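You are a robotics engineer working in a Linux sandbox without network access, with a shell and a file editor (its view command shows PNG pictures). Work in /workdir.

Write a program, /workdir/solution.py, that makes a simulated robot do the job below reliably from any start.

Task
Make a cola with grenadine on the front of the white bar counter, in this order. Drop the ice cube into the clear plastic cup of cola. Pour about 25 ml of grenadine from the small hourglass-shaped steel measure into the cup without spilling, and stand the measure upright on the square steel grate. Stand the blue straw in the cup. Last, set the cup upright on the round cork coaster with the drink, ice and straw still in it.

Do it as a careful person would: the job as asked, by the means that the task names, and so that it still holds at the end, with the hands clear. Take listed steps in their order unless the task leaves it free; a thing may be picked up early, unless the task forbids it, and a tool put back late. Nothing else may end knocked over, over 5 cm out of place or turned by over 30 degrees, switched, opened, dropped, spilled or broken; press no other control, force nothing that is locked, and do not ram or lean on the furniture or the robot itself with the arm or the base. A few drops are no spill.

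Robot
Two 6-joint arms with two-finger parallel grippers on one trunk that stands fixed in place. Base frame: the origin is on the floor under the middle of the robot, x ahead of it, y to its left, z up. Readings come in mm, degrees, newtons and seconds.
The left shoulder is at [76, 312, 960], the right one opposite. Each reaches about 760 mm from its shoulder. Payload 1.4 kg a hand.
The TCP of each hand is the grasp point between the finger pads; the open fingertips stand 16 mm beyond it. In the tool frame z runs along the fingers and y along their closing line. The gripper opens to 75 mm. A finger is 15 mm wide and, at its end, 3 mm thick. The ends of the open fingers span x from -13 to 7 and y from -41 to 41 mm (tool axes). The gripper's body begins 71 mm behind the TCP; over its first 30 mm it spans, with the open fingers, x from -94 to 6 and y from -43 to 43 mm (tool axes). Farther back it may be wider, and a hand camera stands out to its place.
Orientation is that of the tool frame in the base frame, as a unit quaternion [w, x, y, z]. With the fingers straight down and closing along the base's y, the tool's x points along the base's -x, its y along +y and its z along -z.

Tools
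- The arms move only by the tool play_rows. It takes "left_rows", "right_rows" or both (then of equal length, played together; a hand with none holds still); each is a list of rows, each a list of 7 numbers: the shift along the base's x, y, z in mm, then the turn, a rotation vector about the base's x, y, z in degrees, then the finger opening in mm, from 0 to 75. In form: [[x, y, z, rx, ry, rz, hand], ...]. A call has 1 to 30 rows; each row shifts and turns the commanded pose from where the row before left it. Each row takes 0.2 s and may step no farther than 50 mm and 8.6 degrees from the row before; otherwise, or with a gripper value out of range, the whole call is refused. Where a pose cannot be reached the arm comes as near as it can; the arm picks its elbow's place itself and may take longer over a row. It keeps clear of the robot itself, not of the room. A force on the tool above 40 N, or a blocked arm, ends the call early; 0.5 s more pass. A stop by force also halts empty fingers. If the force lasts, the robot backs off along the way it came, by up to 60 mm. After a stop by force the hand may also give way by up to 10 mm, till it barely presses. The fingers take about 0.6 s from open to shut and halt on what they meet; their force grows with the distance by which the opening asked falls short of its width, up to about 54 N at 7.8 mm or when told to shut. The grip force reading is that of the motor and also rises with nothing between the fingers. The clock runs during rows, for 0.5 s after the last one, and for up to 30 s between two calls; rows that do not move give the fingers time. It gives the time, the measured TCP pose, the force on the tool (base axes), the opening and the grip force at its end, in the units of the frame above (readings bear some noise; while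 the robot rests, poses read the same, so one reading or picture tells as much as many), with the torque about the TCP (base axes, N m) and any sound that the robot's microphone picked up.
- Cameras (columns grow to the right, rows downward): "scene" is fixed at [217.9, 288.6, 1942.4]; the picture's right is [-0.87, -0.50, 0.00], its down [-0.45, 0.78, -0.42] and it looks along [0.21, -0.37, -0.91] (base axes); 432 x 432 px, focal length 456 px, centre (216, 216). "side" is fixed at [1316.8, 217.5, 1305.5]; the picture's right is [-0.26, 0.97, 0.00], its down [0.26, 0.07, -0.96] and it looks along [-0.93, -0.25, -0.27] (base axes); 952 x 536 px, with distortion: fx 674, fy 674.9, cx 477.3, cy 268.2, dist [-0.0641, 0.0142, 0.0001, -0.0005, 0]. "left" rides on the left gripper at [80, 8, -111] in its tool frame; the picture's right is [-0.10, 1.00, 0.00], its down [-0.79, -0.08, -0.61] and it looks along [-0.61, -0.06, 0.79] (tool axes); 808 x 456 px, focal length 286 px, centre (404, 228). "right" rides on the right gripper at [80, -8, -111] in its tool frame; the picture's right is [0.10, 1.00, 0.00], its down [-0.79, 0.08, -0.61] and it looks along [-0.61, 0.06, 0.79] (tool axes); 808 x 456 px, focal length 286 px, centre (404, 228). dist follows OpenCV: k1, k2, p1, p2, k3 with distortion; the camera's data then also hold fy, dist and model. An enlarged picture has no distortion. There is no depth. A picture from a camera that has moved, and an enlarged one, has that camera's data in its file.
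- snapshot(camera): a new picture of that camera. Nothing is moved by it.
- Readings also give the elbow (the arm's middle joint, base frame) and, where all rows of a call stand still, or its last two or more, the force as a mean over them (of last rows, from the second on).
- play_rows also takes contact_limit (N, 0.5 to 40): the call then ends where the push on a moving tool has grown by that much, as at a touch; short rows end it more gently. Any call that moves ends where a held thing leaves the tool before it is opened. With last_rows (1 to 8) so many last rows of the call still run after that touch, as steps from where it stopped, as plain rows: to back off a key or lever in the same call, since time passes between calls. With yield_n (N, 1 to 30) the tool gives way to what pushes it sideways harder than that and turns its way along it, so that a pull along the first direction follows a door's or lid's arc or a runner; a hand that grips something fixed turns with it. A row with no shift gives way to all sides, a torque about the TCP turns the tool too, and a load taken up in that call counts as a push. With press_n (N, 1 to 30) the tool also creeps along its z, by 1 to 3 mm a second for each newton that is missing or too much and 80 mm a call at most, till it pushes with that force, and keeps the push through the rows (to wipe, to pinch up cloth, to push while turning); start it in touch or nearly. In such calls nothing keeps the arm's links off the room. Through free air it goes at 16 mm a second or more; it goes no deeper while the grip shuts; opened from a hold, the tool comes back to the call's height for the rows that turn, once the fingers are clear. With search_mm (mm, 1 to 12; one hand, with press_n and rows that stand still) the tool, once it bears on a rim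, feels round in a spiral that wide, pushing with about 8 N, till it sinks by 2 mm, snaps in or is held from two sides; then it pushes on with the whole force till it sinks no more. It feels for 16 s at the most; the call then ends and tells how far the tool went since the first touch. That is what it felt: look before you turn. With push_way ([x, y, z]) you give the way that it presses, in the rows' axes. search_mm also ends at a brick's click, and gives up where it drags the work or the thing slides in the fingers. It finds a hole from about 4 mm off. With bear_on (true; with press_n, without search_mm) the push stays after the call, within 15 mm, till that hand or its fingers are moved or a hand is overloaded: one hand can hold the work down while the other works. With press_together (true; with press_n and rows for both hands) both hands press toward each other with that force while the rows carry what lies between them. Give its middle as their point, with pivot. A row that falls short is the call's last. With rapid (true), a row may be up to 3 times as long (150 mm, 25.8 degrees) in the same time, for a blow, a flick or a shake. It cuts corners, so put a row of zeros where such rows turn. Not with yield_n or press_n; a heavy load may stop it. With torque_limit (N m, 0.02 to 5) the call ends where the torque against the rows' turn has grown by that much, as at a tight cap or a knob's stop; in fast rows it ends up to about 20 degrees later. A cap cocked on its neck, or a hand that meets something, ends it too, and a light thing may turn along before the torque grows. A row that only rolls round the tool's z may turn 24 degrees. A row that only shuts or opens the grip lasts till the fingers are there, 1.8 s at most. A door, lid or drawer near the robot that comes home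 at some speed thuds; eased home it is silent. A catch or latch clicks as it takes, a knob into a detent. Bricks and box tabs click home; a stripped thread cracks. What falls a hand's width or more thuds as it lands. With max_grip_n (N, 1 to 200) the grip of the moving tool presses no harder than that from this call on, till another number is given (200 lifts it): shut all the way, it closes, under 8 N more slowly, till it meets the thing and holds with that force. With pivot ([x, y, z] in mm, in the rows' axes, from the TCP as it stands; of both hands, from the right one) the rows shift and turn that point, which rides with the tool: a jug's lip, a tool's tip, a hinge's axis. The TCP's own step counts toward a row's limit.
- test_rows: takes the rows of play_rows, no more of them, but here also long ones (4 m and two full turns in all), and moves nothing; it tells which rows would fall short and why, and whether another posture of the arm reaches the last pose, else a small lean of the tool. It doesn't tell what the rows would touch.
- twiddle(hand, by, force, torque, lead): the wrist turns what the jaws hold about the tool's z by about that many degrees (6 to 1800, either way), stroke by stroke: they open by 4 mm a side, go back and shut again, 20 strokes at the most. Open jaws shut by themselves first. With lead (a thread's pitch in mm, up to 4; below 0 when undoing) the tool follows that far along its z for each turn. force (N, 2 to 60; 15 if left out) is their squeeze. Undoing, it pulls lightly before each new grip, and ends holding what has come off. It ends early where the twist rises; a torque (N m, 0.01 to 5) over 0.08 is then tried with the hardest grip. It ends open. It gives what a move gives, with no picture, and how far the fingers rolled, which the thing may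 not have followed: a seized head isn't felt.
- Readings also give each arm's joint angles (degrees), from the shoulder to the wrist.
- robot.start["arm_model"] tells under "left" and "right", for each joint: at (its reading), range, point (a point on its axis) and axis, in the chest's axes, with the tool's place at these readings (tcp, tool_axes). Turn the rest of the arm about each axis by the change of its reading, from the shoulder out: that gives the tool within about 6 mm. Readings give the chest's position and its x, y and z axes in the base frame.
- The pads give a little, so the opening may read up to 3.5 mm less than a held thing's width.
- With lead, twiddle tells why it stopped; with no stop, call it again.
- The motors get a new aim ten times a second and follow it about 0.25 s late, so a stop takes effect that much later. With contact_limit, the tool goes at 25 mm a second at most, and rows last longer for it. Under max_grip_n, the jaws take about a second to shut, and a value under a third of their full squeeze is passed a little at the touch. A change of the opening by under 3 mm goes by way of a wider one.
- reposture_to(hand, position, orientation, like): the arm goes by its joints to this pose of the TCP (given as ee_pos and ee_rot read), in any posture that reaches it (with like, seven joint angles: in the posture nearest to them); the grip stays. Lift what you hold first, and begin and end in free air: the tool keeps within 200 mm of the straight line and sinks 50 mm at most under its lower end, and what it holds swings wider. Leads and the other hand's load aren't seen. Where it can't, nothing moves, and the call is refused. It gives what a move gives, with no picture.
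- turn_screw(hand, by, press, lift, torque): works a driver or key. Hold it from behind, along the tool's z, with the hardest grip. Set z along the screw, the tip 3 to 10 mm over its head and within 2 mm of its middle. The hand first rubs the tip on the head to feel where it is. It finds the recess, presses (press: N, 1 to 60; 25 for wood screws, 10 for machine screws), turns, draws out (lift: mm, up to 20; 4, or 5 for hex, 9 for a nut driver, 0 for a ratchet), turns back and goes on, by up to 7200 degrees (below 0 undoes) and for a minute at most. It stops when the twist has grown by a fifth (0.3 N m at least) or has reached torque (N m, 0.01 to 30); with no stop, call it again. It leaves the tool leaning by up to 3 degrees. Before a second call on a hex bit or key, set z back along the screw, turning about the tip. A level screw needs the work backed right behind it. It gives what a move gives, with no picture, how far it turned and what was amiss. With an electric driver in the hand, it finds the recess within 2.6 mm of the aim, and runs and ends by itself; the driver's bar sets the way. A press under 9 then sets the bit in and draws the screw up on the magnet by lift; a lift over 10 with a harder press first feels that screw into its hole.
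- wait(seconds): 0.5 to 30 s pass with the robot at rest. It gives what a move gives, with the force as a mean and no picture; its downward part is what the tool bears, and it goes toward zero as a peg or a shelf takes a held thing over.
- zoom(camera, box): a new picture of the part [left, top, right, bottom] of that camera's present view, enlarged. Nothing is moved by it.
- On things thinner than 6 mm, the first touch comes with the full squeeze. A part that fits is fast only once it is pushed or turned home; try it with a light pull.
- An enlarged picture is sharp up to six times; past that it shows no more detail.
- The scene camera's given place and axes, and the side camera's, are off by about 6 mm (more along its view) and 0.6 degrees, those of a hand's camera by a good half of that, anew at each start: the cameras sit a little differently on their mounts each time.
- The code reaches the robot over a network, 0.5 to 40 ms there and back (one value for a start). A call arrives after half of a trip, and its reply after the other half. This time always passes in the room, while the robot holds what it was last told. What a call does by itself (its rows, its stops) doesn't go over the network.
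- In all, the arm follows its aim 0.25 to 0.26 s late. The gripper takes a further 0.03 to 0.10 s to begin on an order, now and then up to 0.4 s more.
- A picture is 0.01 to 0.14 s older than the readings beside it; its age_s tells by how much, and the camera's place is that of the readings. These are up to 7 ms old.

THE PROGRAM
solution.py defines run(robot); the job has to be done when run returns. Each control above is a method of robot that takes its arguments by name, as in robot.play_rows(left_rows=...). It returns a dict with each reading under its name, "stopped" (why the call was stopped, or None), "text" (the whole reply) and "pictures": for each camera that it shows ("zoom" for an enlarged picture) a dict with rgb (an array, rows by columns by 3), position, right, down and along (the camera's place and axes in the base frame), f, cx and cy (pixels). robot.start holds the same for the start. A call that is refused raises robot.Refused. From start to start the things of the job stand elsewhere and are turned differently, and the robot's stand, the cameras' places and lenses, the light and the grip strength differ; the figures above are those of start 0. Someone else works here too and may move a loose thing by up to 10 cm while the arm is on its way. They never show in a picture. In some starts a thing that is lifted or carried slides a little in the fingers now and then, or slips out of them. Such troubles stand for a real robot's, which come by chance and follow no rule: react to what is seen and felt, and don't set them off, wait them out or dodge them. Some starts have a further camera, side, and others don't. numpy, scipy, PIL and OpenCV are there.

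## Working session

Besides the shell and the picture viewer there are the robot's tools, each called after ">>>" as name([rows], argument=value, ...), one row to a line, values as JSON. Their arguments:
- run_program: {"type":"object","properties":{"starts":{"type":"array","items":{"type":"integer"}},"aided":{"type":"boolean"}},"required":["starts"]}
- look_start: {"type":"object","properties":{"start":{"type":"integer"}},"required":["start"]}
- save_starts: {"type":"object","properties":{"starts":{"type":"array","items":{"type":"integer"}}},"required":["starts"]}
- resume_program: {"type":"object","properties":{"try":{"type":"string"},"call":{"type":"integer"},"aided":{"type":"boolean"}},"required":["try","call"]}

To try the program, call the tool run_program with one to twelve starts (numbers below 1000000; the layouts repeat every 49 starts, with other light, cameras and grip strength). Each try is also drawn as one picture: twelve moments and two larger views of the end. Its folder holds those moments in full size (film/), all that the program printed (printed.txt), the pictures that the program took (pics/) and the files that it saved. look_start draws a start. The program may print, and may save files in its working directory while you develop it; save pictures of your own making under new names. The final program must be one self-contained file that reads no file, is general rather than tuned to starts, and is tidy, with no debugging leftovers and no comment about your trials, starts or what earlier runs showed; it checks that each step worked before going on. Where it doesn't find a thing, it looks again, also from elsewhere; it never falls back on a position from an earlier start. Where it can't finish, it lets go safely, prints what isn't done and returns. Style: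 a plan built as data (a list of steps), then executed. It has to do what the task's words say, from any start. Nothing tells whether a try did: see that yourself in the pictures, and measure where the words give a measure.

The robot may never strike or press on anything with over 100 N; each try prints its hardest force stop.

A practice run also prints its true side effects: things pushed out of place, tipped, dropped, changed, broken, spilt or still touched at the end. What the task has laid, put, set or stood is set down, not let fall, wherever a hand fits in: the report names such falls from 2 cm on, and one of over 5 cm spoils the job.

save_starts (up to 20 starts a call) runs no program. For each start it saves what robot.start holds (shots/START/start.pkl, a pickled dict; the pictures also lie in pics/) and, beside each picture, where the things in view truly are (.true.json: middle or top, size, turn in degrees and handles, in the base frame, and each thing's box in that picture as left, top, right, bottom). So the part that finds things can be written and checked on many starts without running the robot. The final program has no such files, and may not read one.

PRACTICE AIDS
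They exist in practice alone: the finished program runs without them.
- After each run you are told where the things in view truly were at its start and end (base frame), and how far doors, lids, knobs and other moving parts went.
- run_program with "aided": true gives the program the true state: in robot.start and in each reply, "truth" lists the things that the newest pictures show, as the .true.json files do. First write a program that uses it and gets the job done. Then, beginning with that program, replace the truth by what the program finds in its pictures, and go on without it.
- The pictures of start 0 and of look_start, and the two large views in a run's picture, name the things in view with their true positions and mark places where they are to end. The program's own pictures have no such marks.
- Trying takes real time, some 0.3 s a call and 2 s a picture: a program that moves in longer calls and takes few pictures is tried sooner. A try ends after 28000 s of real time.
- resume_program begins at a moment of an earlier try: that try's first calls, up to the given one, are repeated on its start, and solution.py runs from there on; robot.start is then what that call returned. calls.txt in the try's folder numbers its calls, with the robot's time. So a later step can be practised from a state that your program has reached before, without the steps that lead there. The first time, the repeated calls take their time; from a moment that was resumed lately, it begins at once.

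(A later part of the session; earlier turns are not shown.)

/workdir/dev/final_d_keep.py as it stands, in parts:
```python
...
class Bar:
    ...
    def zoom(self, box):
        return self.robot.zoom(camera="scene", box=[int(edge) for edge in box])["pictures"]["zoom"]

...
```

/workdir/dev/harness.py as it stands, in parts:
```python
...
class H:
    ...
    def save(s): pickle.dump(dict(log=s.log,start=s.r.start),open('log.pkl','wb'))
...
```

```bash
cd /workdir; rm -f a.png; python3 dev/tile.py a.png 2 700 runs/049_start651/hand.png runs/049_start651/scene.png runs/049_start651/side.png runs/048_start651/side.png; sed -n 1,183p dev/p1_geometry.py | grep -n "FINGER\|MEASURE" ; grep -n "FINGER\b\|FINGER =\|MEASURE = \|MEASURE_RIM, \|def finger" -A3 dev/p2_vision.py dev/p3_calib.py | head -80
```

```text
dev/p2_vision.py:90:MEASURE_HEIGHT, MEASURE_RIM, MEASURE_WAIST, MEASURE_FOOT = 88.0, 21.7, (8.5, 35.0), 19.0
dev/p2_vision.py-91-ICE_SIZE, STRAW_LENGTH, STRAW_WIDTH = 25.0, 150.0, 7.0
dev/p2_vision.py-92-
dev/p2_vision.py-93-ICE = Shape("ice cube", (block((26, 26, 24), 4),), symmetry=90)
--
dev/p2_vision.py:96:MEASURE = Shape("measure", (cone((MEASURE_FOOT, 0), MEASURE_WAIST), cone(MEASURE_WAIST, (MEASURE_RIM, MEASURE_HEIGHT))),
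dev/p2_vision.py:97:                profile=((MEASURE_FOOT, 0), MEASURE_WAIST, (MEASURE_RIM, MEASURE_HEIGHT), (0, MEASURE_HEIGHT)),
dev/p2_vision.py-98-                mouth=(ring(MEASURE_RIM - 0.5, MEASURE_HEIGHT),))
dev/p2_vision.py-99-GRATE = Shape("grate", (block((136, 136, 4)) + 10 * UP,), symmetry=90)
dev/p2_vision.py-100-STRAW = Shape("straw", (block((STRAW_LENGTH, STRAW_WIDTH, STRAW_WIDTH), 3.3),), symmetry=180)
--
dev/p3_calib.py:5:FINGER = np.array([(16, -5, 3), (4, -15, 6), (-17, -35, 13), (-35, -55, 22), (-50, -90, 33), (-71, -94, 33)])
dev/p3_calib.py-6-PALM = block((100, 90, 50)) + (-44, 0, -111)
dev/p3_calib.py-7-TIP_EDGE = np.array([(-9.7, 37.5, 8.4), (-3.7, 37.5, 16.2), (7, 37.5, 16), (7, 40.4, 15.5), (7, 43.1, 1)])
dev/p3_calib.py-8-TIPS = Shape("open fingertips", (), (TIP_EDGE, TIP_EDGE * (1, -1, 1)))
--
dev/p3_calib.py:12:def finger(opening, side, slack=0.0):
dev/p3_calib.py-13-    """Corners of the finger on the tool's +y (side 1) or -y (side -1)."""
dev/p3_calib.py:14:    return np.array([(x, side * (opening / 2 + y), z + slack) for z, least, thickness in FINGER
dev/p3_calib.py-15-                     for x in (least - slack, 7 + slack) for y in (-slack, thickness + slack)])
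dev/p3_calib.py-16-
dev/p3_calib.py-17-
```

View /workdir/a.png

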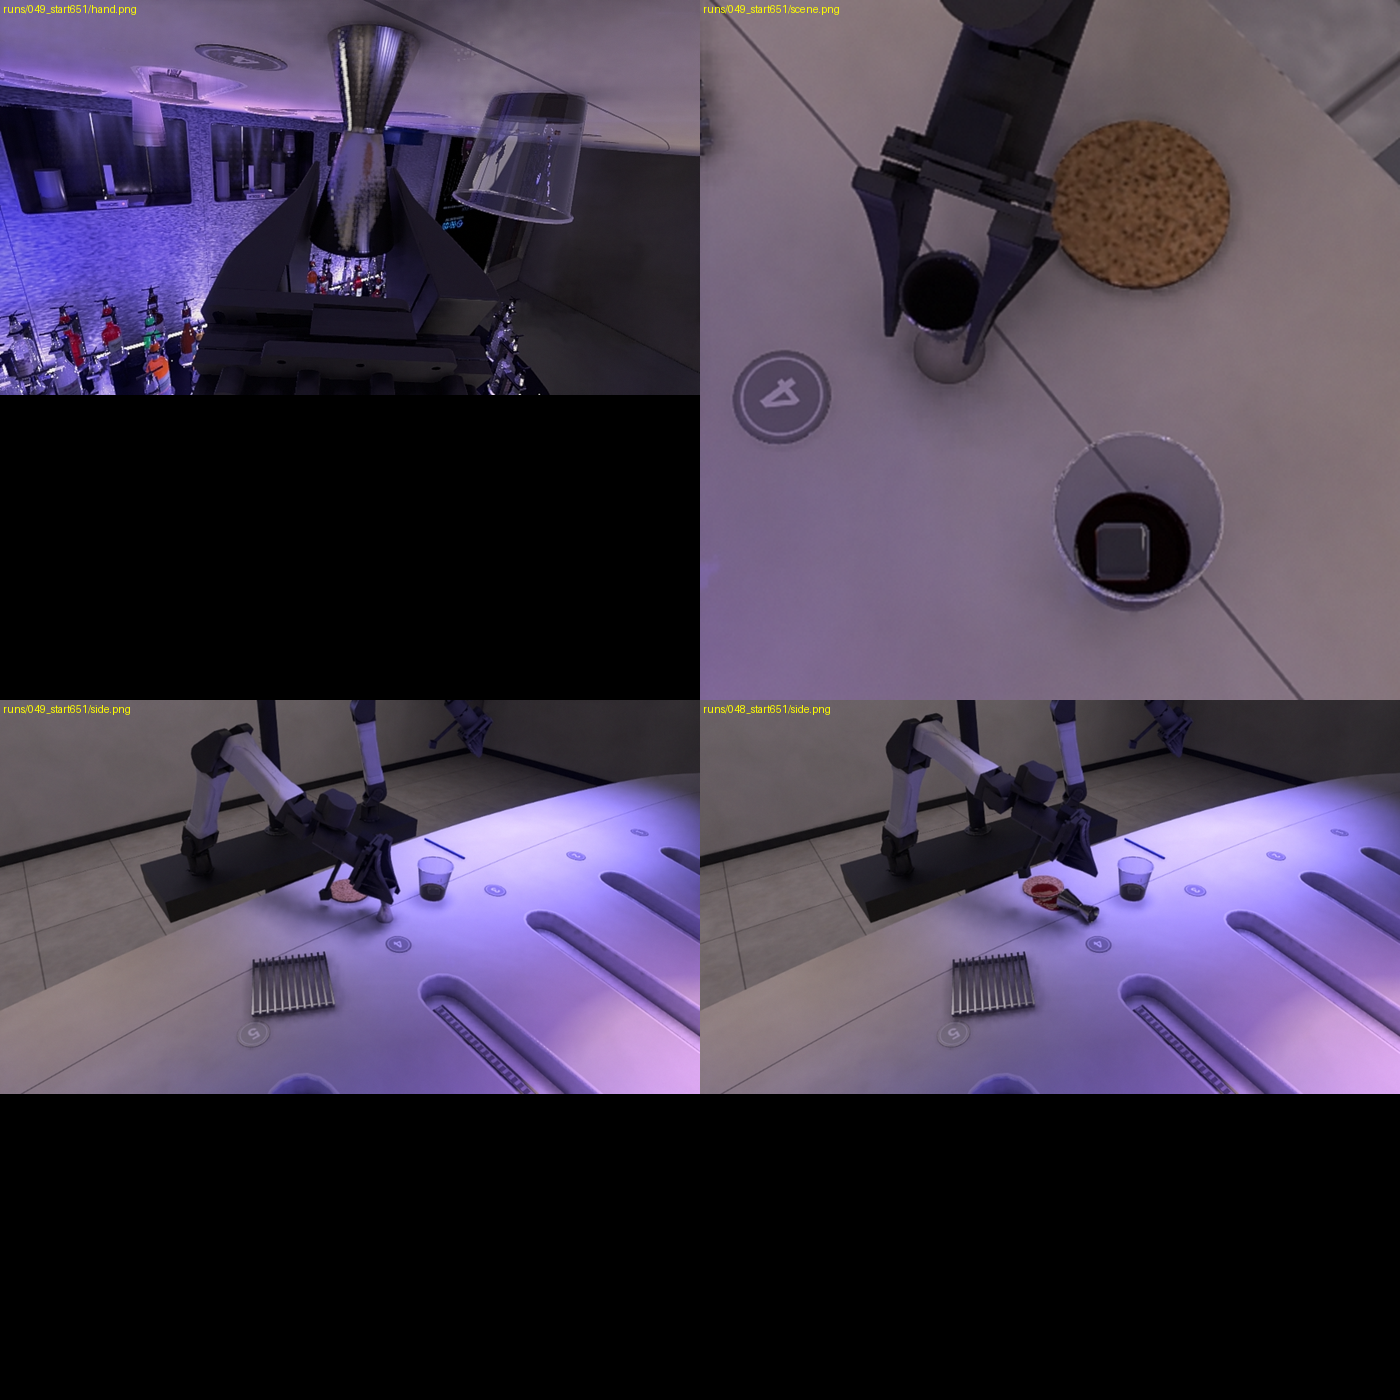

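```bash
cd /workdir; cat > solution.py <<'EOF'
import numpy as np
from PIL import Image
def show(r, tag):
    t = [x for x in r.get("truth", []) if "measure" in str(x)]
    print(tag, r["time"], r["right_ee_pos"], r["right_gripper_width"], r["right_grip_force"], r["stopped"], str(t)[:200])
def run(robot):
    show(robot.start, "start")
    for i in range(7):
        r = robot.play_rows(right_rows=[[0, 0, 8, 0, 0, 0, 0]])
        show(r, i)
        z = robot.zoom(camera="side", box=[440, 180, 620, 330]); Image.fromarray(z["pictures"]["zoom"]["rgb"]).save(f"s{i}.png")
        print("    ", [str(x)[:200] for x in z.get("truth", []) if "measure" in str(x)])
EOF
```

```text
(no output)
```

>>> resume_program(try="047_start651", call=77, aided=true)

```text
start 651: the program ran to its end; ended at 139 s after 14 calls; force stops 0; side effects: jigger is still touched; picture: runs/050_start651/film.png
truly, at the start (base frame, mm): ice cube middle [594.0, 192.0, 912.0], turned -80.0 degrees; clear plastic cup middle [578.0, 69.0, 941.0], turned 55.0 degrees; spirit measure middle [581.0, -78.0, 944.0], turned 138.0 degrees; drip tray grate middle [639.0, -343.0, 907.0], turned 63.0 degrees; paper straw middle [430.0, 270.0, 904.0], turned -90.0 degrees; cup lane top [578.0, 69.0, 904.0], turned 55.0 degrees; coaster middle [448.0, -77.0, 903.0], turned -44.0 degrees
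truly, at the end (base frame, mm): ice cube middle [584.0, 67.0, 916.0], turned -130.0 degrees; clear plastic cup middle [579.0, 69.0, 941.0], turned 55.0 degrees; spirit measure middle [578.0, -79.0, 974.0], turned 138.0 degrees; drip tray grate middle [639.0, -343.0, 907.0], turned 63.0 degrees; paper straw middle [430.0, 270.0, 904.0], turned -90.0 degrees; cup lane top [579.0, 69.0, 904.0], turned 55.0 degrees; coaster middle [448.0, -77.0, 903.0], turned -44.0 degrees
 -78.0, 944.0], 'size': [44.0, 42.0, 88.0], 'yaw': 138.0, 'tilt': 0, 'foot_top_z': [900.0, 988.0]}]
0 132.8 [592.5, -72.4, 958.3] 39.2 54.4 None [{'name': 'spirit measure', 'centre': [580.0, -78.0, 944.0], 'size': [44.0, 42.0, 88.0], 'yaw': 138.0, 'tilt': 1, 'foot_top_z': [900.0, 989.0]}]
     ["{'name': 'spirit measure', 'centre': [580.0, -78.0, 944.0], 'size': [44.0, 42.0, 88.0], 'yaw': 138.0, 'tilt': 1, 'foot_top_z': [900.0, 989.0]}"]
1 133.8 [591.4, -72.5, 958.7] 39.2 54.5 None [{'name': 'spirit measure', 'centre': [579.0, -79.0, 945.0], 'size': [44.0, 42.0, 88.0], 'yaw': 138.0, 'tilt': 2, 'foot_top_z': [900.0, 990.0]}]
     ["{'name': 'spirit measure', 'centre': [579.0, -79.0, 945.0], 'size': [44.0, 42.0, 88.0], 'yaw': 138.0, 'tilt': 2, 'foot_top_z': [900.0, 990.0]}"]
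2 134.8 [589.5, -73.2, 959.0] 39.2 53.8 None [{'name': 'spirit measure', 'centre': [577.0, -80.0, 945.0], 'size': [44.0, 42.0, 88.0], 'yaw': 138.0, 'tilt': 3, 'foot_top_z': [899.0, 990.0]}]
     ["{'name': 'spirit measure', 'centre': [577.0, -80.0, 945.0], 'size': [44.0, 42.0, 88.0], 'yaw': 138.0, 'tilt': 3, 'foot_top_z': [899.0, 990.0]}"]
3 135.8 [589.8, -72.9, 964.8] 39.2 54.2 None [{'name': 'spirit measure', 'centre': [577.0, -79.0, 950.0], 'size': [44.0, 42.0, 88.0], 'yaw': 138.0, 'tilt': 3, 'foot_top_z': [905.0, 996.0]}]
     ["{'name': 'spirit measure', 'centre': [577.0, -79.0, 950.0], 'size': [44.0, 42.0, 88.0], 'yaw': 138.0, 'tilt': 3, 'foot_top_z': [905.0, 996.0]}"]
4 136.8 [590.3, -72.6, 973.3] 39.2 53.5 None [{'name': 'spirit measure', 'centre': [578.0, -79.0, 959.0], 'size': [44.0, 42.0, 88.0], 'yaw': 138.0, 'tilt': 3, 'foot_top_z': [913.0, 1004.0]}]
     ["{'name': 'spirit measure', 'centre': [578.0, -79.0, 959.0], 'size': [44.0, 42.0, 88.0], 'yaw': 138.0, 'tilt': 3, 'foot_top_z': [913.0, 1004.0]}"]
5 137.8 [590.3, -72.6, 980.6] 39.2 53.6 None [{'name': 'spirit measure', 'centre': [578.0, -79.0, 966.0], 'size': [44.0, 42.0, 88.0], 'yaw': 138.0, 'tilt': 3, 'foot_top_z': [920.0, 1012.0]}]
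     ["{'name': 'spirit measure', 'centre': [578.0, -79.0, 966.0], 'size': [44.0, 42.0, 88.0], 'yaw': 138.0, 'tilt': 3, 'foot_top_z': [920.0, 1012.0]}"]
6 138.8 [590.6, -72.8, 988.3] 39.2 53.9 None [{'name': 'spirit measure', 'centre': [578.0, -79.0, 974.0], 'size': [44.0, 42.0, 88.0], 'yaw': 138.0, 'tilt': 3, 'foot_top_z': [928.0, 1019.0]}]
     ["{'name': 'spirit measure', 'centre': [578.0, -79.0, 974.0], 'size': [44.0, 42.0, 88.0], 'yaw': 138.0, 'tilt': 3, 'foot_top_z': [928.0, 1019.0]}"]
```

```bash
cd /workdir; cat > solution.py <<'EOF'
import numpy as np
from PIL import Image
def show(r, tag):
    t = [x for x in r.get("truth", []) if "measure" in str(x)]
    print(tag, r["time"], r["right_ee_pos"], r["right_gripper_width"], r["right_grip_force"], r["stopped"], [(x["centre"], x["tilt"]) for x in t])
def run(robot):
    show(robot.start, "start")
    for i, rows in enumerate([[8, 8, 8, 8, 8, 8], [7], [7], [7], [7], [7], [0], [0]]):
        r = robot.play_rows(right_rows=[[0, 0, dz, 0, 0, 0, 0] for dz in rows])
        show(r, i)
        z = robot.zoom(camera="side", box=[440, 180, 620, 330]); Image.fromarray(z["pictures"]["zoom"]["rgb"]).save(f"s{i}.png")
EOF
```

```text
(no output)
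```

>>> resume_program(try="047_start651", call=77, aided=true)

```text
start 651: the program ran to its end; ended at 141 s after 16 calls; force stops 0; side effects: jigger is still touched; picture: runs/051_start651/film.png
truly, at the start (base frame, mm): ice cube middle [594.0, 192.0, 912.0], turned -80.0 degrees; clear plastic cup middle [578.0, 69.0, 941.0], turned 55.0 degrees; spirit measure middle [581.0, -78.0, 944.0], turned 138.0 degrees; drip tray grate middle [639.0, -343.0, 907.0], turned 63.0 degrees; paper straw middle [430.0, 270.0, 904.0], turned -90.0 degrees; cup lane top [578.0, 69.0, 904.0], turned 55.0 degrees; coaster middle [448.0, -77.0, 903.0], turned -44.0 degrees
truly, at the end (base frame, mm): ice cube middle [584.0, 67.0, 916.0], turned -130.0 degrees; clear plastic cup middle [579.0, 69.0, 941.0], turned 55.0 degrees; spirit measure middle [579.0, -77.0, 1001.0], turned 138.0 degrees; drip tray grate middle [639.0, -343.0, 907.0], turned 63.0 degrees; paper straw middle [430.0, 270.0, 904.0], turned -90.0 degrees; cup lane top [579.0, 69.0, 904.0], turned 55.0 degrees; coaster middle [448.0, -77.0, 903.0], turned -44.0 degrees
start 132.1 [593.1, -72.0, 957.5] 39.2 54.1 None [([581.0, -78.0, 944.0], 0)]
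0 133.8 [590.3, -72.6, 981.2] 39.2 54.4 None [([578.0, -79.0, 967.0], 3)]
1 134.8 [591.0, -72.5, 986.8] 39.2 54.5 None [([578.0, -78.0, 972.0], 3)]
2 135.8 [590.1, -72.6, 994.3] 39.2 53.8 None [([578.0, -78.0, 980.0], 3)]
3 136.9 [590.7, -72.2, 1002.3] 39.2 54.7 None [([578.0, -78.0, 988.0], 3)]
4 137.9 [591.3, -71.9, 1008.4] 39.2 54.2 None [([579.0, -78.0, 994.0], 3)]
5 138.9 [592.1, -72.8, 1015.7] 39.2 53.8 None [([579.0, -78.0, 1001.0], 3)]
6 140.0 [591.7, -72.2, 1015.7] 39.2 53.9 None [([579.0, -78.0, 1001.0], 3)]
7 141.0 [591.7, -72.2, 1015.8] 39.2 54.0 None [([579.0, -77.0, 1001.0], 3)]
```

```bash
cd /workdir; cp dev/final_d.py solution.py; ls -t dev | head -80 | tr '\n' ' '; echo; cat dev/build.sh; cat dev/lib.py; ls shots | tr '\n' ' '; nproc
```

```text
final_d_keep.py chk.py NOTES.md final_d.py v10 p2_vision.py p7_task.py cups.pkl t72.py cupf.pkl t71.py t70.py t69.py t68.py final_c.py v9 x21.py x20.py p6_ways.py p4_arm.py final_b.py v8 x19.py e10.py p5_bar.py e9.py t67.py g3.py g2.py g1.py x18.py e8.py x17.py e7.py a.png e6.py strawprof.pkl t66.py t65.py t63.py t62.py e5.py p1_geometry.py e4.py v7 t64.py lib.py final_a.py x7.py t61.py t60.py mos3.pkl t59.py t58.py x16.py dbg.py x1.py p3_calib.py v6 jig.pkl t57.py t56.py t55.py o2.txt o1.txt t54.py held.pkl t53.py t52.py t51.py t50.py t49.py drinks.pkl t48.py x6.py t47.py t46.py t45.py t44.py v5 
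#!/bin/bash
cd /workdir/dev; cat p[0-9]_*.py > ../solution.py
if [ "$1" != final ]; then cat dbg.py ${2:-/dev/null} >> ../solution.py; fi
python -c "import ast;ast.parse(open('/workdir/solution.py').read())"; wc -l ../solution.py
import glob,pickle,time,sys
for _f in sorted(glob.glob('/workdir/dev/p[0-9]_*.py')): exec(compile(open(_f).read(),_f,'exec'))
np.set_printoptions(precision=2,suppress=True,linewidth=200)
NAMES={ICE:'ice cube',CUP:'clear plastic cup',MEASURE:'spirit measure',GRATE:'drip tray grate',STRAW:'paper straw',COASTER:'coaster'}
def mosaics():
    for d,rgb,f,c,M,th in pickle.load(open('/workdir/dev/mos.pkl','rb')):
        yield d,View(dict(rgb=rgb,f=f,cx=c[0]+.5,cy=c[1]+.5),M),th
def draw(v,shape,pose,im=None,col=(0,255,0)):
    im=v.rgb.copy() if im is None else im
    for u in np.nan_to_num(v.project(apply(pose,shape.outline(v,pose)[0]))): cv2.circle(im,(int(round(u[0])),int(round(u[1]))),0,col,-1)
    return im
def sheet(ims,cols,f='/workdir/dev/a.png'):
    ims=list(ims); h=max(i.shape[0] for i in ims); w=max(i.shape[1] for i in ims)
    ims=[np.pad(i,((0,h-i.shape[0]),(0,w-i.shape[1]),(0,0))) for i in ims]; ims+=[ims[0]*0]*(-len(ims)%cols)
    cv2.imwrite(f,np.vstack([np.hstack(ims[i:i+cols]) for i in range(0,len(ims),cols)])[...,::-1])
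def kept(path):
    f=open(path,'rb'); out=[]
    while f.peek(1):
        x=pickle.load(f); out+=x if isinstance(x,list) else [x]
    return out
def mosaics2():
    for d,rgb,f,c,M,th in pickle.load(open('/workdir/dev/mos2.pkl','rb')):
        yield d,View(dict(rgb=rgb,f=f,cx=c[0]+.5,cy=c[1]+.5),M),th
def true_things(th):
    return {s: shift((*th[n]['centre'][:2],COUNTER))@about(Z,th[n]['yaw']) for s,n in NAMES.items()}
def pic(run,i,kind='zoom'):
    import json
    d=json.load(open(f'/workdir/runs/{run}/pics/{i:03d}_{kind}.json')); d['rgb']=cv2.imread(f'/workdir/runs/{run}/pics/{i:03d}_{kind}.png')[...,::-1].copy(); return d
def mosaic_of(run,first):
    t=[pic(run,first+k) for k in range(9)]
    return View({**t[0],'rgb':np.vstack([np.hstack([x['rgb'] for x in t[r*3:r*3+3]]) for r in range(3)])},camera_pose(t[0]))
0 1 10 11 12 13 14 15 16 17 18 19 2 20 21 22 23 24 25 26 27 28 29 3 30 31 32 33 34 35 36 37 38 39 4 40 41 42 43 44 45 46 47 48 49 5 50 51 52 53 54 55 56 57 58 59 6 7 8 9 2
```

```bash
cd /workdir; cat dev/p5_bar.py; cat dev/x20.py dev/x21.py dev/x1.py dev/dbg.py
```

```text
# ---------------------------------------------------------------- the scene

class Bar:
    """The robot's arms and what it knows of the things on the counter."""
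    SEARCH_ORDER = (COASTER, CUP, MEASURE, GRATE, STRAW, ICE)
    MIDDLE = np.array([550.0, 0.0, COUNTER])        # of the counter's front
    LEAST_SCORE = {COASTER: 0.45, CUP: 0.4, MEASURE: 0.4, GRATE: 0.42, STRAW: 0.6, ICE: 0.5}
    LEAST_HAND_SCORE = {COASTER: 0.35, CUP: 0.35, MEASURE: 0.35, GRATE: 0.35, STRAW: 0.4, ICE: 0.38}
    WANDER = {shape: (3, 3, 0, 0, 0, turn)      # how far a second look may correct a thing
              for shape, turn in {COASTER: 0, CUP: 0, MEASURE: 0, GRATE: 1.5, STRAW: 1.5, ICE: 6}.items()}

    def __init__(self, robot):
        self.robot = robot
        self.arms = [Arm(robot, side) for side in SIDES]
        self.overview = View(robot.start["pictures"]["scene"], camera_pose(robot.start["pictures"]["scene"]))
        self.stated = self.overview.pose
        self.things = {}
        self.loose = list(self.SEARCH_ORDER)        # what is to be found on the bare counter
        self.doubted = set()                        # what seemed to have moved since the last survey
        self.trusted = set()                        # what seemed so, but hadn't
        self.tried = []                             # where a hand has reached for the ice cube
        self.last_places = dict.fromkeys(self.loose, self.MIDDLE)       # where a search begins
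        self.least_score = dict(self.LEAST_SCORE)   # eased for a thing that can't be found
        self.landmarks = None

    def without(self, *shapes):
        return {shape: pose for shape, pose in self.things.items() if shape not in shapes}

    def scene_view(self, picture):
        view = View(picture, self.overview.pose)
        for arm in self.arms:
            arm.hide(view)
        return view

    def zoom(self, box):
        return self.robot.zoom(camera="scene", box=[int(edge) for edge in box])["pictures"]["zoom"]

    def close_up(self, points):
        """An enlarged view of the scene camera that takes in these points."""
        pixels, size = self.overview.project(points), len(self.overview.rgb)
        side = int(np.clip(np.ptp(pixels, axis=0).max() + 24, size / 6, size))
        corner = np.clip((pixels.min(0) + pixels.max(0) - side) // 2, 0, size - side)
        return self.scene_view(self.zoom([*corner, *(corner + side)]))

    def mosaic(self):
        size = len(self.overview.rgb) // 3
        tiles = [[self.zoom(size * np.array([column, row, column + 1, row + 1])) for column in range(3)]
                 for row in range(3)]
        rgb = np.vstack([np.hstack([tile["rgb"] for tile in row]) for row in tiles])
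        return self.scene_view({**tiles[0][0], "rgb": rgb})

    def park(self, swing=0):
        """Take the arms out of the scene camera's way. A drink stays upright."""
        for arm in self.arms:
            goal = PARK + (swing, 0, 0, 0, 0, 0)
            if arm.held in (MEASURE, CUP):
                pitch = arm.joints[1:4].sum()
                goal[1] += max(0, pitch - 165)
                goal[3:] = pitch - goal[1:3].sum(), *arm.joints[4:]
            if np.abs(arm.joints - goal).max() > 8:
                arm.travel(goal, self.things)

    def unfold(self):
        """Take the hands up past the counter's edge, and out of the scene camera's way."""
        for arm in self.arms:
            tool = arm.tool
            path = arm.chain.solve(between(tool, shift(UP * max(0, 1010 - tool[Z, 3])) @ tool, 8))
            arm.follow(np.clip(path, JOINT_LOW + 5, JOINT_HIGH - 5), QUICK)
            arm.follow(np.linspace(arm.joints, PARK, 20), QUICK)

    def arms_are_raised(self):
        return all(np.abs(arm.joints - PARK).max() < 8 for arm in self.arms)

    def things_are_found(self):
        return all(shape in self.things for shape in self.loose)

    def rivals(self, top, shape, others):
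        """The likeliest poses of a shape, best first. Each comes with its worth and with how well it fits."""
        rivals = []
        for guess, likeness in top.guesses(shape, others, self.last_places[shape]):
            pose, score = top.match(shape, guess)
            failures = sum(shape is ICE and length(place(pose) - spot) < 20 for spot in self.tried)
            rivals.append((score + 0.5 * likeness - 0.2 * failures, pose, score))
        return sorted(rivals, key=lambda rival: -rival[0]) or [(0, np.eye(4), 0)]

    def spot(self, top, shape, others):
        """The likeliest pose of a shape for the scene camera, and its fit. Close-ups decide between near rivals."""
        rivals = self.rivals(top, shape, others)
        rivals = [rival for rival in rivals if rival[2] and rival[0] > rivals[0][0] - 0.35] or rivals[:1]
        if all(length(place(pose) - place(rivals[0][1])) < 20 for _, pose, _ in rivals):
            return rivals[0][1:]
        rivals = [(worth, *fit([self.close_up(apply(pose, shape.cloud))], shape, pose, self.WANDER[shape]))
                  for worth, pose, _ in rivals]
        return max(rivals, key=lambda rival: rival[0] + rival[2])[1:]

    def survey(self):
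        """Find everything that lies on the counter: from above, with the arms elsewhere, or else with the hands."""
        found, missing = self.without(*self.loose), sorted(self.loose, key=self.SEARCH_ORDER.index)
        for swing in (0, -25, 25):
            self.park(swing)
            top = TopView(self.mosaic())
            for shape in missing:
                pose, score = self.spot(top, shape, found)
                if score > self.least_score[shape]:
                    found[shape] = pose
            missing = [shape for shape in missing if shape not in found]
            if not missing:
                break
        if not found:
            raise Setback("nothing is to be seen")
        self.trusted = {shape for shape in (self.doubted | self.trusted) & set(found) & set(self.things)
                        if length(place(found[shape]) - place(self.things[shape])) < 8}
        self.things, self.doubted, self.landmarks = found, set(), Landmarks(top.view, found)
        for shape in missing:
            self.scout(shape)
        self.last_places.update({shape: place(self.things[shape]) for shape in self.loose})

    def outlooks(self, points):
        """Views of what lies around each of these points, from the nearest empty hand."""
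        for point in points:
            arm = min((one for one in self.arms if not one.grasp), key=lambda one: length(one.chain.root - point))
            self.calibrate_arm(arm)
            for joints in self.viewpoints(arm, point + cone((50, 0), (120, 0)), 4):
                arm.travel(joints, self.things, leeway=40)
                view = arm.look()
                self.sight(arm, view)
                yield point, view
            self.park()

    def scout(self, shape):
        """Find a thing with the hands' cameras, at its last place or along the counter. Two views have to agree."""
        views, guesses = [], []
        for point, view in self.outlooks([self.last_places[shape], *(self.MIDDLE + vectors(0, (400, 0, -400), 0))]):
            views.append(view)
            matches = [rival[1:] for rival in self.rivals(TopView(view), shape, self.things)]
            if shape.profile:
                matches.append(fit([view], shape, shift(point), (50, 50, 0, 0, 0, 0)))
            guesses += [pose for pose, score in matches if score > self.LEAST_HAND_SCORE[shape]]
            if guesses and len(views) > 1:
                pose, score = max((cross_check(views, shape, guess) for guess in guesses), key=lambda match: match[1])
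                if score > self.LEAST_HAND_SCORE[shape]:
                    self.things[shape] = pose
                    self.trusted.add(shape)
                    self.park()
                    return
        self.least_score[shape] = max(0.85 * self.least_score[shape], 0.7 * self.LEAST_SCORE[shape])
        raise Setback(f"the {shape.name} is not to be seen")

    def refit(self, shape, view=None, farthest=12):
        """Match a standing thing to a hand's view, or else to a close-up. Tells whether it is still there."""
        old, least = self.things[shape], (self.LEAST_HAND_SCORE if view else self.least_score)[shape]
        view = view or self.close_up(apply(old, shape.cloud))
        pose, score = fit([view], shape, old, self.WANDER[shape])
        if score < least or length(place(pose) - place(old)) > farthest:
            return False
        # A view from low down tells the thing's bearing, but hardly its distance or its turn.
        ray = place(old) - place(view.pose)
        steepness, way = min(1, 1.5 * (ray[Z] / length(ray)) ** 2), ray[:2] / length(ray[:2])
        change = difference(pose, old) * (1, 1, 1, 1, 1, steepness)
        change[:2] -= (1 - steepness) * (change[:2] @ way) * way
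        self.things[shape] = moved(old, change)
        return True

    def watch(self, shape, view=None):
        """Make sure that a thing hasn't been moved."""
        if not (self.refit(shape, view) or shape in self.trusted):
            self.doubted.add(shape)
            raise Setback(f"the {shape.name} is not where it was")

    def step_aside(self, arm, shape):
        """Swing an arm just out of the scene camera's line to a thing."""
        joints = arm.joints + np.outer(sorted(range(-44, 45, 4), key=abs), (1, 0, 0, 0, 0, 0))
        centres, radii = arm.body(joints)
        ray = place(self.overview.pose) - place(self.things[shape])
        gaps = length(np.cross(centres - place(self.things[shape]), ray / length(ray))) - radii
        free = (gaps.min(1) > 80) & (arm.clearance(joints, self.things, arm.opening, arm.held, arm.hold) > 10)
        if free.any():
            arm.travel(joints[np.argmax(free)], self.things)
        else:
            self.park()

    def sight(self, arm, view, doubt=0.3):
        """Improve the calibration with a picture from a hand, and set that view's pose right."""
        located = self.landmarks.locate(view, self.things, doubt)
        if located:
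            arm.model.sightings.append(Sighting(arm.links, *located[:2], self.overview.pose, located[2]))
            pose = calibrate([one.model for one in self.arms], self.stated)

            def corrected(points):
                return self.overview.onto(self.overview.project(points), points[:, Z], pose)

            for shape, old in self.things.items():
                middle = apply(old, shape.cloud).mean(0, keepdims=True)
                self.things[shape] = shift((corrected(middle) - middle)[0]) @ old
            self.landmarks.marks = corrected(self.landmarks.marks[0]), self.landmarks.marks[1]
            self.overview.pose = self.landmarks.scene.pose = pose
        view.pose = arm.tool @ arm.model.seat

    def viewpoints(self, arm, spots, count):
        """Postures, as unlike as can be, from which a hand's camera sees many of these spots."""
        draw = RANDOM.uniform((360, -600, 1060, -50, 25, -70), (760, 600, 1150, 50, 85, 70), (4000, 6))
        headings = bearing(draw[:, :3] - arm.chain.root) + draw[:, 3]
        tools = shift(draw[:, :3]) @ pointing(headings, draw[:, 4]) @ about(Z, draw[:, 5])
        joints = arm.chain.solve(tools)
        tools, joints = tools[arm.room(joints) > 8], joints[arm.room(joints) > 8]
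        blank = View(self.robot.start["pictures"][arm.side], arm.model.seat)
        for side in (1, -1):
            blank.cover(finger(OPEN, side, 4), blank.free)
        blank.cover(PALM, blank.free)
        local = apply(np.linalg.inv(tools), spots + 20 * UP)
        shown = sample(cv2.erode(blank.free, np.ones((21, 21)), borderValue=0), blank.project(local), cv2.INTER_NEAREST)
        worth = (shown * np.minimum(1, 300 / length(local - place(arm.model.seat)))).sum(1)
        worth *= arm.clearance(joints, self.things, OPEN) > 45
        novelty = np.full(len(joints), 60.0)
        for _ in range(count):
            chosen = joints[np.argmax(worth * novelty)]
            novelty = np.minimum(novelty, length(joints - chosen))
            yield chosen

    def calibrate_arm(self, arm):
        for joints in self.viewpoints(arm, np.array([place(pose) for pose in self.things.values()]), 10):
            if arm.model.is_sure():
                break
            arm.travel(joints, self.things, leeway=40)
            if arm.model.tips is None:
                arm.sight_tips()
            self.sight(arm, arm.look(), 1 if len(arm.model.sightings) < 2 else 0.5)

    def calibrate_arms(self):
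        for arm in self.arms:
            self.calibrate_arm(arm)
            self.park()

    def arms_are_calibrated(self):
        return all(arm.model.is_sure() for arm in self.arms)
D.side = True
@wrap(Bartender, 'bring')
def _(old, s, g, *a):
    r = old(s, g, *a); checkpoint('bring_' + g.shape.name.split()[0] + '_' + a[0].name); say('brought', err(g.shape, r[0].tool @ r[0].hold), 'cost %.1f' % r[1].cost); return r
@wrap(Arm, 'follow')
def _(old, s, path, pace):
    old(s, path, pace)
    if getattr(D, 'drawing', 0) and pace == GENTLE: side('draw', place(s.tool), 80); say('draw tool', place(s.tool), 'ice', rel(ICE))
    if pace == (7, 2.4): side('pour', place(D.bar.things[CUP]) + 80 * UP, 100); savepic('pour', s.look()); tell('pour', err(MEASURE, s.tool @ s.hold), s.width)
@wrap(Drink, 'level')
def _(old, s): r = old(s); say('level', r, 'pic', savepic('drink', s.view)); return r
@wrap(Drink, 'ice')
def _(old, s): r = old(s); say('ice', r, np.subtract(D.truth[ICE]['centre'], D.truth[CUP]['centre']) if D.truth else ''); return r
@wrap(Drink, 'straw')
def _(old, s): r = old(s); say('straw', r is not None and err(STRAW, r), 'pic', savepic('drink', s.view, [] if r is None else [(STRAW, r)])); return r
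@wrap(Bartender, 'draw_ice')
def _(old, s, arm, opening):
    c0 = np.array(D.truth[ICE]['centre']) if D.truth else 0; say('draw', arm.side, opening); D.drawing = True; old(s, arm, opening); D.drawing = False; tell('drawn', D.truth and (D.truth[ICE]['centre'] - c0, D.truth[ICE]), err(ICE, s.things[ICE]))
del PLAN[6:]
ATTEMPTS = 4
@wrap(Arm, 'steer')
def _(old, s, w, **k):
    if s.held is MEASURE:
        say('steer', len(w), 'foot', [tuple(p.round().tolist()) for p in place(s.chain.tool(w) @ s.hold)], 'cup', place(D.bar.things[CUP]))
    old(s, w, **k)
D.side = True
@wrap(Bartender, 'bring')
def _(old, s, g, *a):
    r = old(s, g, *a); checkpoint('bring_' + g.shape.name.split()[0] + '_' + a[0].name); say('brought', err(g.shape, r[0].tool @ r[0].hold), 'cost %.1f' % r[1].cost); return r
@wrap(Arm, 'follow')
def _(old, s, path, pace):
    old(s, path, pace)
    if getattr(D, 'drawing', 0) and pace == GENTLE: side('draw', place(s.tool), 80); say('draw tool', place(s.tool), 'ice', rel(ICE))
    if pace == (7, 2.4): side('pour', place(D.bar.things[CUP]) + 80 * UP, 100); savepic('pour', s.look()); tell('pour', err(MEASURE, s.tool @ s.hold), s.width)
@wrap(Drink, 'level')
def _(old, s): r = old(s); say('level', r, 'pic', savepic('drink', s.view)); return r
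@wrap(Drink, 'ice')
def _(old, s): r = old(s); say('ice', r, np.subtract(D.truth[ICE]['centre'], D.truth[CUP]['centre']) if D.truth else ''); return r
@wrap(Drink, 'straw')
def _(old, s): r = old(s); say('straw', r is not None and err(STRAW, r), 'pic', savepic('drink', s.view, [] if r is None else [(STRAW, r)])); return r
@wrap(Bartender, 'draw_ice')
def _(old, s, arm, opening):
    c0 = np.array(D.truth[ICE]['centre']) if D.truth else 0; say('draw', arm.side, opening); D.drawing = True; old(s, arm, opening); D.drawing = False; tell('drawn', D.truth and (D.truth[ICE]['centre'] - c0, D.truth[ICE]), err(ICE, s.things[ICE]))
del PLAN[6:]
ATTEMPTS = 4
@wrap(Arm, 'steer')
def _(old, s, w, **k):
    if s.held is MEASURE:
        say('steer', len(w), 'foot', [tuple(p.round().tolist()) for p in place(s.chain.tool(w) @ s.hold)], 'cup', place(D.bar.things[CUP]))
    old(s, w, **k)
# the measure hangs lower than is believed
@wrap(Bartender, 'pick')
def _(old, s, g, arm, tool):
    if g is not MEASURE_GRASP or getattr(D, 'slid', 0): return old(s, g, arm, tool)
    D.slid = 1; d = 22
    old(s, g, arm, shift(d * UP) @ tool)
    arm.follow(raised(arm.joints, np.array([-10, -d + 6])), GENTLE)
    arm.hold = arm.first_hold = arm.first_hold @ shift(d * UP)
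    tell('SLID', err(MEASURE, arm.tool @ arm.hold), arm.width)
@wrap(Bartender, 'bring')
def _(old, s, g, *a):
    r = old(s, g, *a)
    if g is MEASURE_GRASP: tell('brought', err(g.shape, r[0].tool @ r[0].hold))
    return r
D.side = True
@wrap(Bartender, 'bring')
def _(old, s, g, *a):
    r = old(s, g, *a); checkpoint('bring_' + g.shape.name.split()[0] + '_' + a[0].name); say('brought', err(g.shape, r[0].tool @ r[0].hold), 'cost %.1f' % r[1].cost); return r
@wrap(Arm, 'follow')
def _(old, s, path, pace):
    old(s, path, pace)
    if getattr(D, 'drawing', 0) and pace == GENTLE: side('draw', place(s.tool), 80); say('draw tool', place(s.tool), 'ice', rel(ICE))
    if pace == (7, 2.4): side('pour', place(D.bar.things[CUP]) + 80 * UP, 100); savepic('pour', s.look()); tell('pour', err(MEASURE, s.tool @ s.hold), s.width)
@wrap(Drink, 'level')
def _(old, s): r = old(s); say('level', r, 'pic', savepic('drink', s.view)); return r
@wrap(Drink, 'ice')
def _(old, s): r = old(s); say('ice', r, np.subtract(D.truth[ICE]['centre'], D.truth[CUP]['centre']) if D.truth else ''); return r
@wrap(Drink, 'straw')
def _(old, s): r = old(s); say('straw', r is not None and err(STRAW, r), 'pic', savepic('drink', s.view, [] if r is None else [(STRAW, r)])); return r
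@wrap(Bartender, 'draw_ice')
def _(old, s, arm, opening):
    c0 = np.array(D.truth[ICE]['centre']) if D.truth else 0; say('draw', arm.side, opening); D.drawing = True; old(s, arm, opening); D.drawing = False; tell('drawn', D.truth and (D.truth[ICE]['centre'] - c0, D.truth[ICE]), err(ICE, s.things[ICE]))


# ======== dev instrumentation (not part of the final program)
import resource, faulthandler, pickle, time, traceback, io, sys
np.set_printoptions(precision=1, suppress=True, linewidth=200)
_N = {'ice cube': ICE, 'clear plastic cup': CUP, 'spirit measure': MEASURE, 'drip tray grate': GRATE, 'paper straw': STRAW, 'coaster': COASTER}
class Keep:
    def append(s, x):
        with open('keep.pkl', 'ab') as f: pickle.dump(x, f)
class D:
    truth = {}; t = 0; bar = None; n = 0; side = False; robot = None; keep = Keep(); told = {}; sidepic = None; moves = []; resume = None; calibrated = False; W = None; log = open('log.txt', 'w')
faulthandler.enable(D.log)
def say(*a): print(f'[{D.t:.0f}]', *a, file=D.log, flush=True)
def tell(*a): say(*a); print(f'[{D.t:.0f}]', *a)
class Proxy:
    def __init__(s, r): s._r = r; s.start = r.start; s.Refused = r.Refused; s.calls = 0; s._note(r.start)
    def _note(s, r):
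        D.t = r.get('time', D.t)
        for t in r.get('truth') or []:
            k = _N.get(t['name'])
            if not k: continue
            D.truth[k] = t; old = D.told.setdefault(k, t)
            held = D.bar and any(a.held is k or (a.held is CUP and k in (ICE, STRAW)) for a in D.bar.arms)
            if held or (k is ICE and D.bar and ICE not in D.bar.loose): D.told[k] = t
            elif length(np.subtract(t['centre'], old['centre'])) > 2.5:
                say('  MOVED', k.name, np.subtract(t['centre'], old['centre']), 'tilt', t.get('tilt'), 'hands', [int(length(place(a.tool) - old['centre'])) for a in D.bar.arms] if D.bar else '', 'call', s.calls); D.told[k] = t
        for k, v in r.items():
            if 'out of reach' in k or 'sound' in k or 'heard' in k or 'micro' in k: say('  reply', k[:40], str(v)[:150])
        if r.get('stopped'): tell('  STOPPED', r['stopped'])
        return r
    def __getattr__(s, name):
        f = getattr(s._r, name)
        def g(**k): s.calls += 1; return s._note(f(**k))
        return g
def rel(k):
    "true centre of k in the frame the program uses"
    t = D.truth.get(k)
    if not t: return None
    c = np.array(t['centre'])
    return c + (np.r_[np.r_[c[:2] - D.W[0], 1] @ D.W[1], 0] if D.W else 0)
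def align():
    ks = [k for k in D.bar.things if k in D.truth and k is not STRAW and length(place(D.bar.things[k])[:2] - D.truth[k]['centre'][:2]) < 15]
    if len(ks) < 3: return
    A = np.array([[*D.truth[k]['centre'][:2], 1] for k in ks]); B = np.array([place(D.bar.things[k])[:2] for k in ks]) - A[:, :2]
    m = A[:, :2].mean(0); D.W = m, np.linalg.lstsq(np.vstack([np.c_[A[:, :2] - m, A[:, 2]], [[40, 0, 0], [0, 40, 0]]]), np.vstack([B, np.zeros((2, 2))]), rcond=None)[0]
def centre(k, pose): return apply(pose, UP[None] * k.height / 2)[0]
def err(k, pose):
    if k not in D.truth: return k.name
    ax = X if k is STRAW else Z
    return f"{k.name} est-true {centre(k, pose) - rel(k)} tilt {np.degrees(np.arccos(min(1, abs(pose[Z, ax])))):.0f}/{D.truth[k].get('tilt')}"
def savepic(tag, view, marks=()):
    im = view.rgb.copy()
    for k, p in marks:
        for u in np.nan_to_num(view.project(apply(p, k.outline(view, p)[0])))[::2]: cv2.circle(im, (int(u[0] + .5), int(u[1] + .5)), 0 if len(im) < 440 else 1, (0, 255, 0), -1)
    D.n += 1; cv2.imwrite(f'd{D.n:03d}_{tag}.jpg', im[..., ::-1]); return D.n
def keep(tag, v, **more):
    th = dict(D.bar.things)
    for a in D.bar.arms:
        if a.held: th[a.held] = a.tool @ a.hold
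    D.keep.append(dict(tag=tag, t=D.t, n=D.n, rgb=v.rgb, focal=v.focal, centre=v.centre, pose=v.pose, free=v.free, things={k.name: p for k, p in th.items()}, truth={k.name: {**D.truth[k], 'rel': rel(k)} for k in D.truth}, **more))
def side(tag, point, half=110):
    if not D.side or not D.sidepic: return
    p = D.sidepic; v = View(p, camera_pose(p)); h = half * v.focal / length(point - place(v.pose))
    u = np.clip(v.project(np.array(point)[None])[0], (1.8 * h, h), np.array(p['rgb'].shape[1::-1]) - (1.8 * h, h))
    z = D.robot.zoom(camera='side', box=[int(u[0] - 1.77 * h), int(u[1] - h), int(u[0] + 1.77 * h), int(u[1] + h)])['pictures']['zoom']
    savepic('side_' + tag, View(z, camera_pose(z))); D.keep.append(dict(tag='side_' + tag, t=D.t, pic=z, truth={k.name: t for k, t in D.truth.items()}))
def wrap(owner, name):
    def deco(f):
        old = owner[name] if isinstance(owner, dict) else getattr(owner, name)
        new = lambda *a, **k: f(old, *a, **k)
        owner.__setitem__(name, new) if isinstance(owner, dict) else setattr(owner, name, new)
    return deco
@wrap(Bar, '__init__')
def _(old, s, r): old(s, r); D.bar = s; D.sidepic = r.start['pictures'].get('side')
@wrap(Bar, 'sight')
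def _(old, s, arm, view, *a):
    t0 = arm.tool; view.score = 0; n = len(arm.model.sightings); old(s, arm, view, *a)
    if D.calibrated:
        say('sight', *(('chi %.1f' % length(arm.model.misfits[-1]), difference(arm.tool, t0)[:3]) if len(arm.model.sightings) > n else ()))
        keep('hand', view, side=arm.side, tool=arm.tool, held=arm.held and arm.held.name)
@wrap(Bar, 'close_up')
def _(old, s, *a): v = old(s, *a); keep('scene', v); return v
@wrap(Bar, 'mosaic')
def _(old, s):
    v = old(s); say('mosaic')
    if D.calibrated: keep('mosaic', v); savepic('mosaic', v)
    return v
_infind = []
@wrap(TopView, 'match')
def _(old, s, *a): _infind.append(1); r = old(s, *a); _infind.pop(); return r
@wrap(Bar, 'spot')
def _(old, s, top, shape, *a):
    r = old(s, top, shape, *a); say('find %.2f' % r[1], err(shape, r[0])); return r
@wrap(globals(), 'fit')
def _(old, views, shape, pose, *a, **k):
    r = old(views, shape, pose, *a, **k)
    if not _infind and shape not in (TIPS, Drink.LIP): say('held' if k.get('pivot') is not None else 'fit', 'scene' if views[0].rgb.shape[1] == 432 else 'hand', '%.2f' % r[1], difference(r[0], pose), err(shape, r[0]), 'pic', [savepic('fit', v, [(shape, r[0])]) for v in views])
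    return r
@wrap(Arm, 'steer')
def _(old, s, w, **k):
    pre = dict(q0=s.reading, lead0=s.lead, droop=s.droop); old(s, w, **k)
    D.moves.append(dict(**pre, side=s.side, held=s.held and s.held.name, goal=s.model.readings(w), cmd=s.nominal.solve(s.aim), q=s.reading, err=difference(s.tool, s.chain.tool(w[-1])), t=D.t, **k))
@wrap(Arm, 'settle')
def _(old, s, joints, *a):
    c = D.robot.calls; e0 = place(s.tool) - place(s.chain.tool(joints)); old(s, joints, *a); e = place(s.tool) - place(s.chain.tool(joints))
    say('settle', e0, '->', e, D.robot.calls - c)
@wrap(Arm, 'lower')
def _(old, s, joints, **k):
    c = D.robot.calls; h = old(s, joints, **k); say('lower', difference(s.tool, s.chain.tool(joints)), D.robot.calls - c, 'z', D.truth.get(s.held, {}).get('foot_top_z')); return h
@wrap(Arm, 'grip')
def _(old, s, opening, *a):
    t0 = s.tool; h = s.held
    if opening == 0: side('pre', place(s.tool))
    old(s, opening, *a); say('grip', opening, s.side, s.width, 'tcp', place(s.tool), 'shifted', difference(s.tool, t0)[:3], 'q', np.round(s.reading))
@wrap(Bartender, 'pick')
def _(old, s, g, arm, tool):
    say('pick', g.shape.name, arm.side, 'pitch %.0f' % np.degrees(np.arcsin(-tool[2, 2])), place(tool)); old(s, g, arm, tool); side('held', place(arm.tool) - 20 * UP); say('picked call', D.robot.calls, err(arm.held, arm.tool @ arm.hold))
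@wrap(Bartender, 'release')
def _(old, s, arm, *a):
    k = arm.held; side('release', place(arm.tool) - 40 * UP); say('release w', arm.width, err(k, arm.tool @ arm.hold), 'z', D.truth.get(k, {}).get('foot_top_z')); old(s, arm, *a); say('released', D.truth.get(k))
class Pk(pickle.Pickler):
    def persistent_id(s, o):
        if o is D.robot: return 'robot'
        if isinstance(o, (Shape, Grasp)): return next(k for k, v in globals().items() if v is o)
        if isinstance(o, type) and o.__name__ in globals() and globals()[o.__name__] is o and o.__module__ == Bar.__module__: return o.__name__
class Upk(pickle.Unpickler):
    def persistent_load(s, k): return D.robot if k == 'robot' else globals()[k]
def checkpoint(name):
    for v in (D.bar.overview, D.bar.landmarks.scene): v._fields = {}; v.__dict__.pop('logs', None)
    Pk(open(f'state_{name}.pkl', 'wb')).dump((D.bar, D.W, D.sidepic, D.robot.calls)); say('CHECKPOINT', name, 'call', D.robot.calls)
@wrap(globals(), 'carry_out')
def _(old, bar, step):
    i = PLAN.index(step)
    if i > 2: checkpoint(i)
    t0 = time.time(); r = old(bar, step); say('==', step.words, r, 'real %.0f' % (time.time() - t0))
    if i == 2:
        D.calibrated = True; align()
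        for a in bar.arms: say('cal', a.side, a.model.values[:6], a.model.values[12:18], 'chi', length(a.model.misfits))
    if i in (3, 4, 6, 7) and CUP in bar.things: side('cup', place(bar.things[CUP]) + (41 if i < 6 else 70) * UP, 55 if i < 6 else 90)
    return r
@wrap(Setback, '__init__')
def _(old, s, *a): say('SETBACK', *a); old(s, *a)
_run = run
def _resumed(bar, i):
    for step in PLAN[i:]:
        if not carry_out(bar, step): return
def run(robot):
    D.robot = Proxy(robot); t0 = time.time()
    try:
        if D.resume:
            D.bar, D.W, D.sidepic, D.robot.calls = Upk(open(D.resume[0], 'rb')).load(); D.calibrated = True; _resumed(D.bar, D.resume[1])
        else: _run(D.robot)
    except Exception: traceback.print_exc(file=sys.stdout)
    tell('calls', D.robot.calls, 'real %.0f' % (time.time() - t0), 'cpu %.0f' % time.process_time(), 'MB', resource.getrusage(0).ru_maxrss // 1024)
    pickle.dump(D.moves, open('moves.pkl', 'wb'))
```

```bash
cd /workdir; grep -l "MEASURE_GRASP\|measure_grasp" dev/*.py | tr '\n' ' '; echo; grep -h "pick measure" runs/*/log.txt | sed 's/^\[[0-9]*\] //' | awk '{print $3,$5,$6,$7,$8,$9}' | sort | uniq -c | sort -rn | head -30
```

```text
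dev/final_a.py dev/final_b.py dev/final_c.py dev/final_d.py dev/final_d_keep.py dev/p6_ways.py dev/p7_task.py dev/t16.py dev/t17.py dev/t25.py dev/t31.py dev/t44.py dev/x21.py dev/x5.py 
     21 right 23 [ 7.3 0. 64.3]
     19 right 25 [ 0. 0. 73.]
     12 right 26 [ 6.1 0. 63.9]
     10 left 20 [ 0. 0. 73.]
      8 right 20 [ 4.7 0. 68.7]
      8 right 20 [ 0. 0. 73.]
      7 right 23 [ 7.3 0. 86.3]
      6 right 17 [ 0. 0. 73.]
      4 left 26 [ 6.1 0. 63.9]
      4 left 25 [ 0. 0. 73.]
      4 left 23 [ 7.3 0. 64.3]
      3 left 20 [ 4.7 0. 68.7]
      2 right 25 [ 6. 0. 64.]
      1 right 36 [-0.8 0. 68.2] 
      1 right 26 [ 6.1 0. 85.9]
      1 right 25 [-4. 0. 54.] 
      1 right 20 [ 4.7 0. 90.7]
      1 left 23 [ 7.3 0. 86.3]
      1 left 20 [ 4.7 0. 90.7]
      1 left 17 [ 1.6 0. 72.9]
      1 left 17 [ 0. 0. 73.]
```

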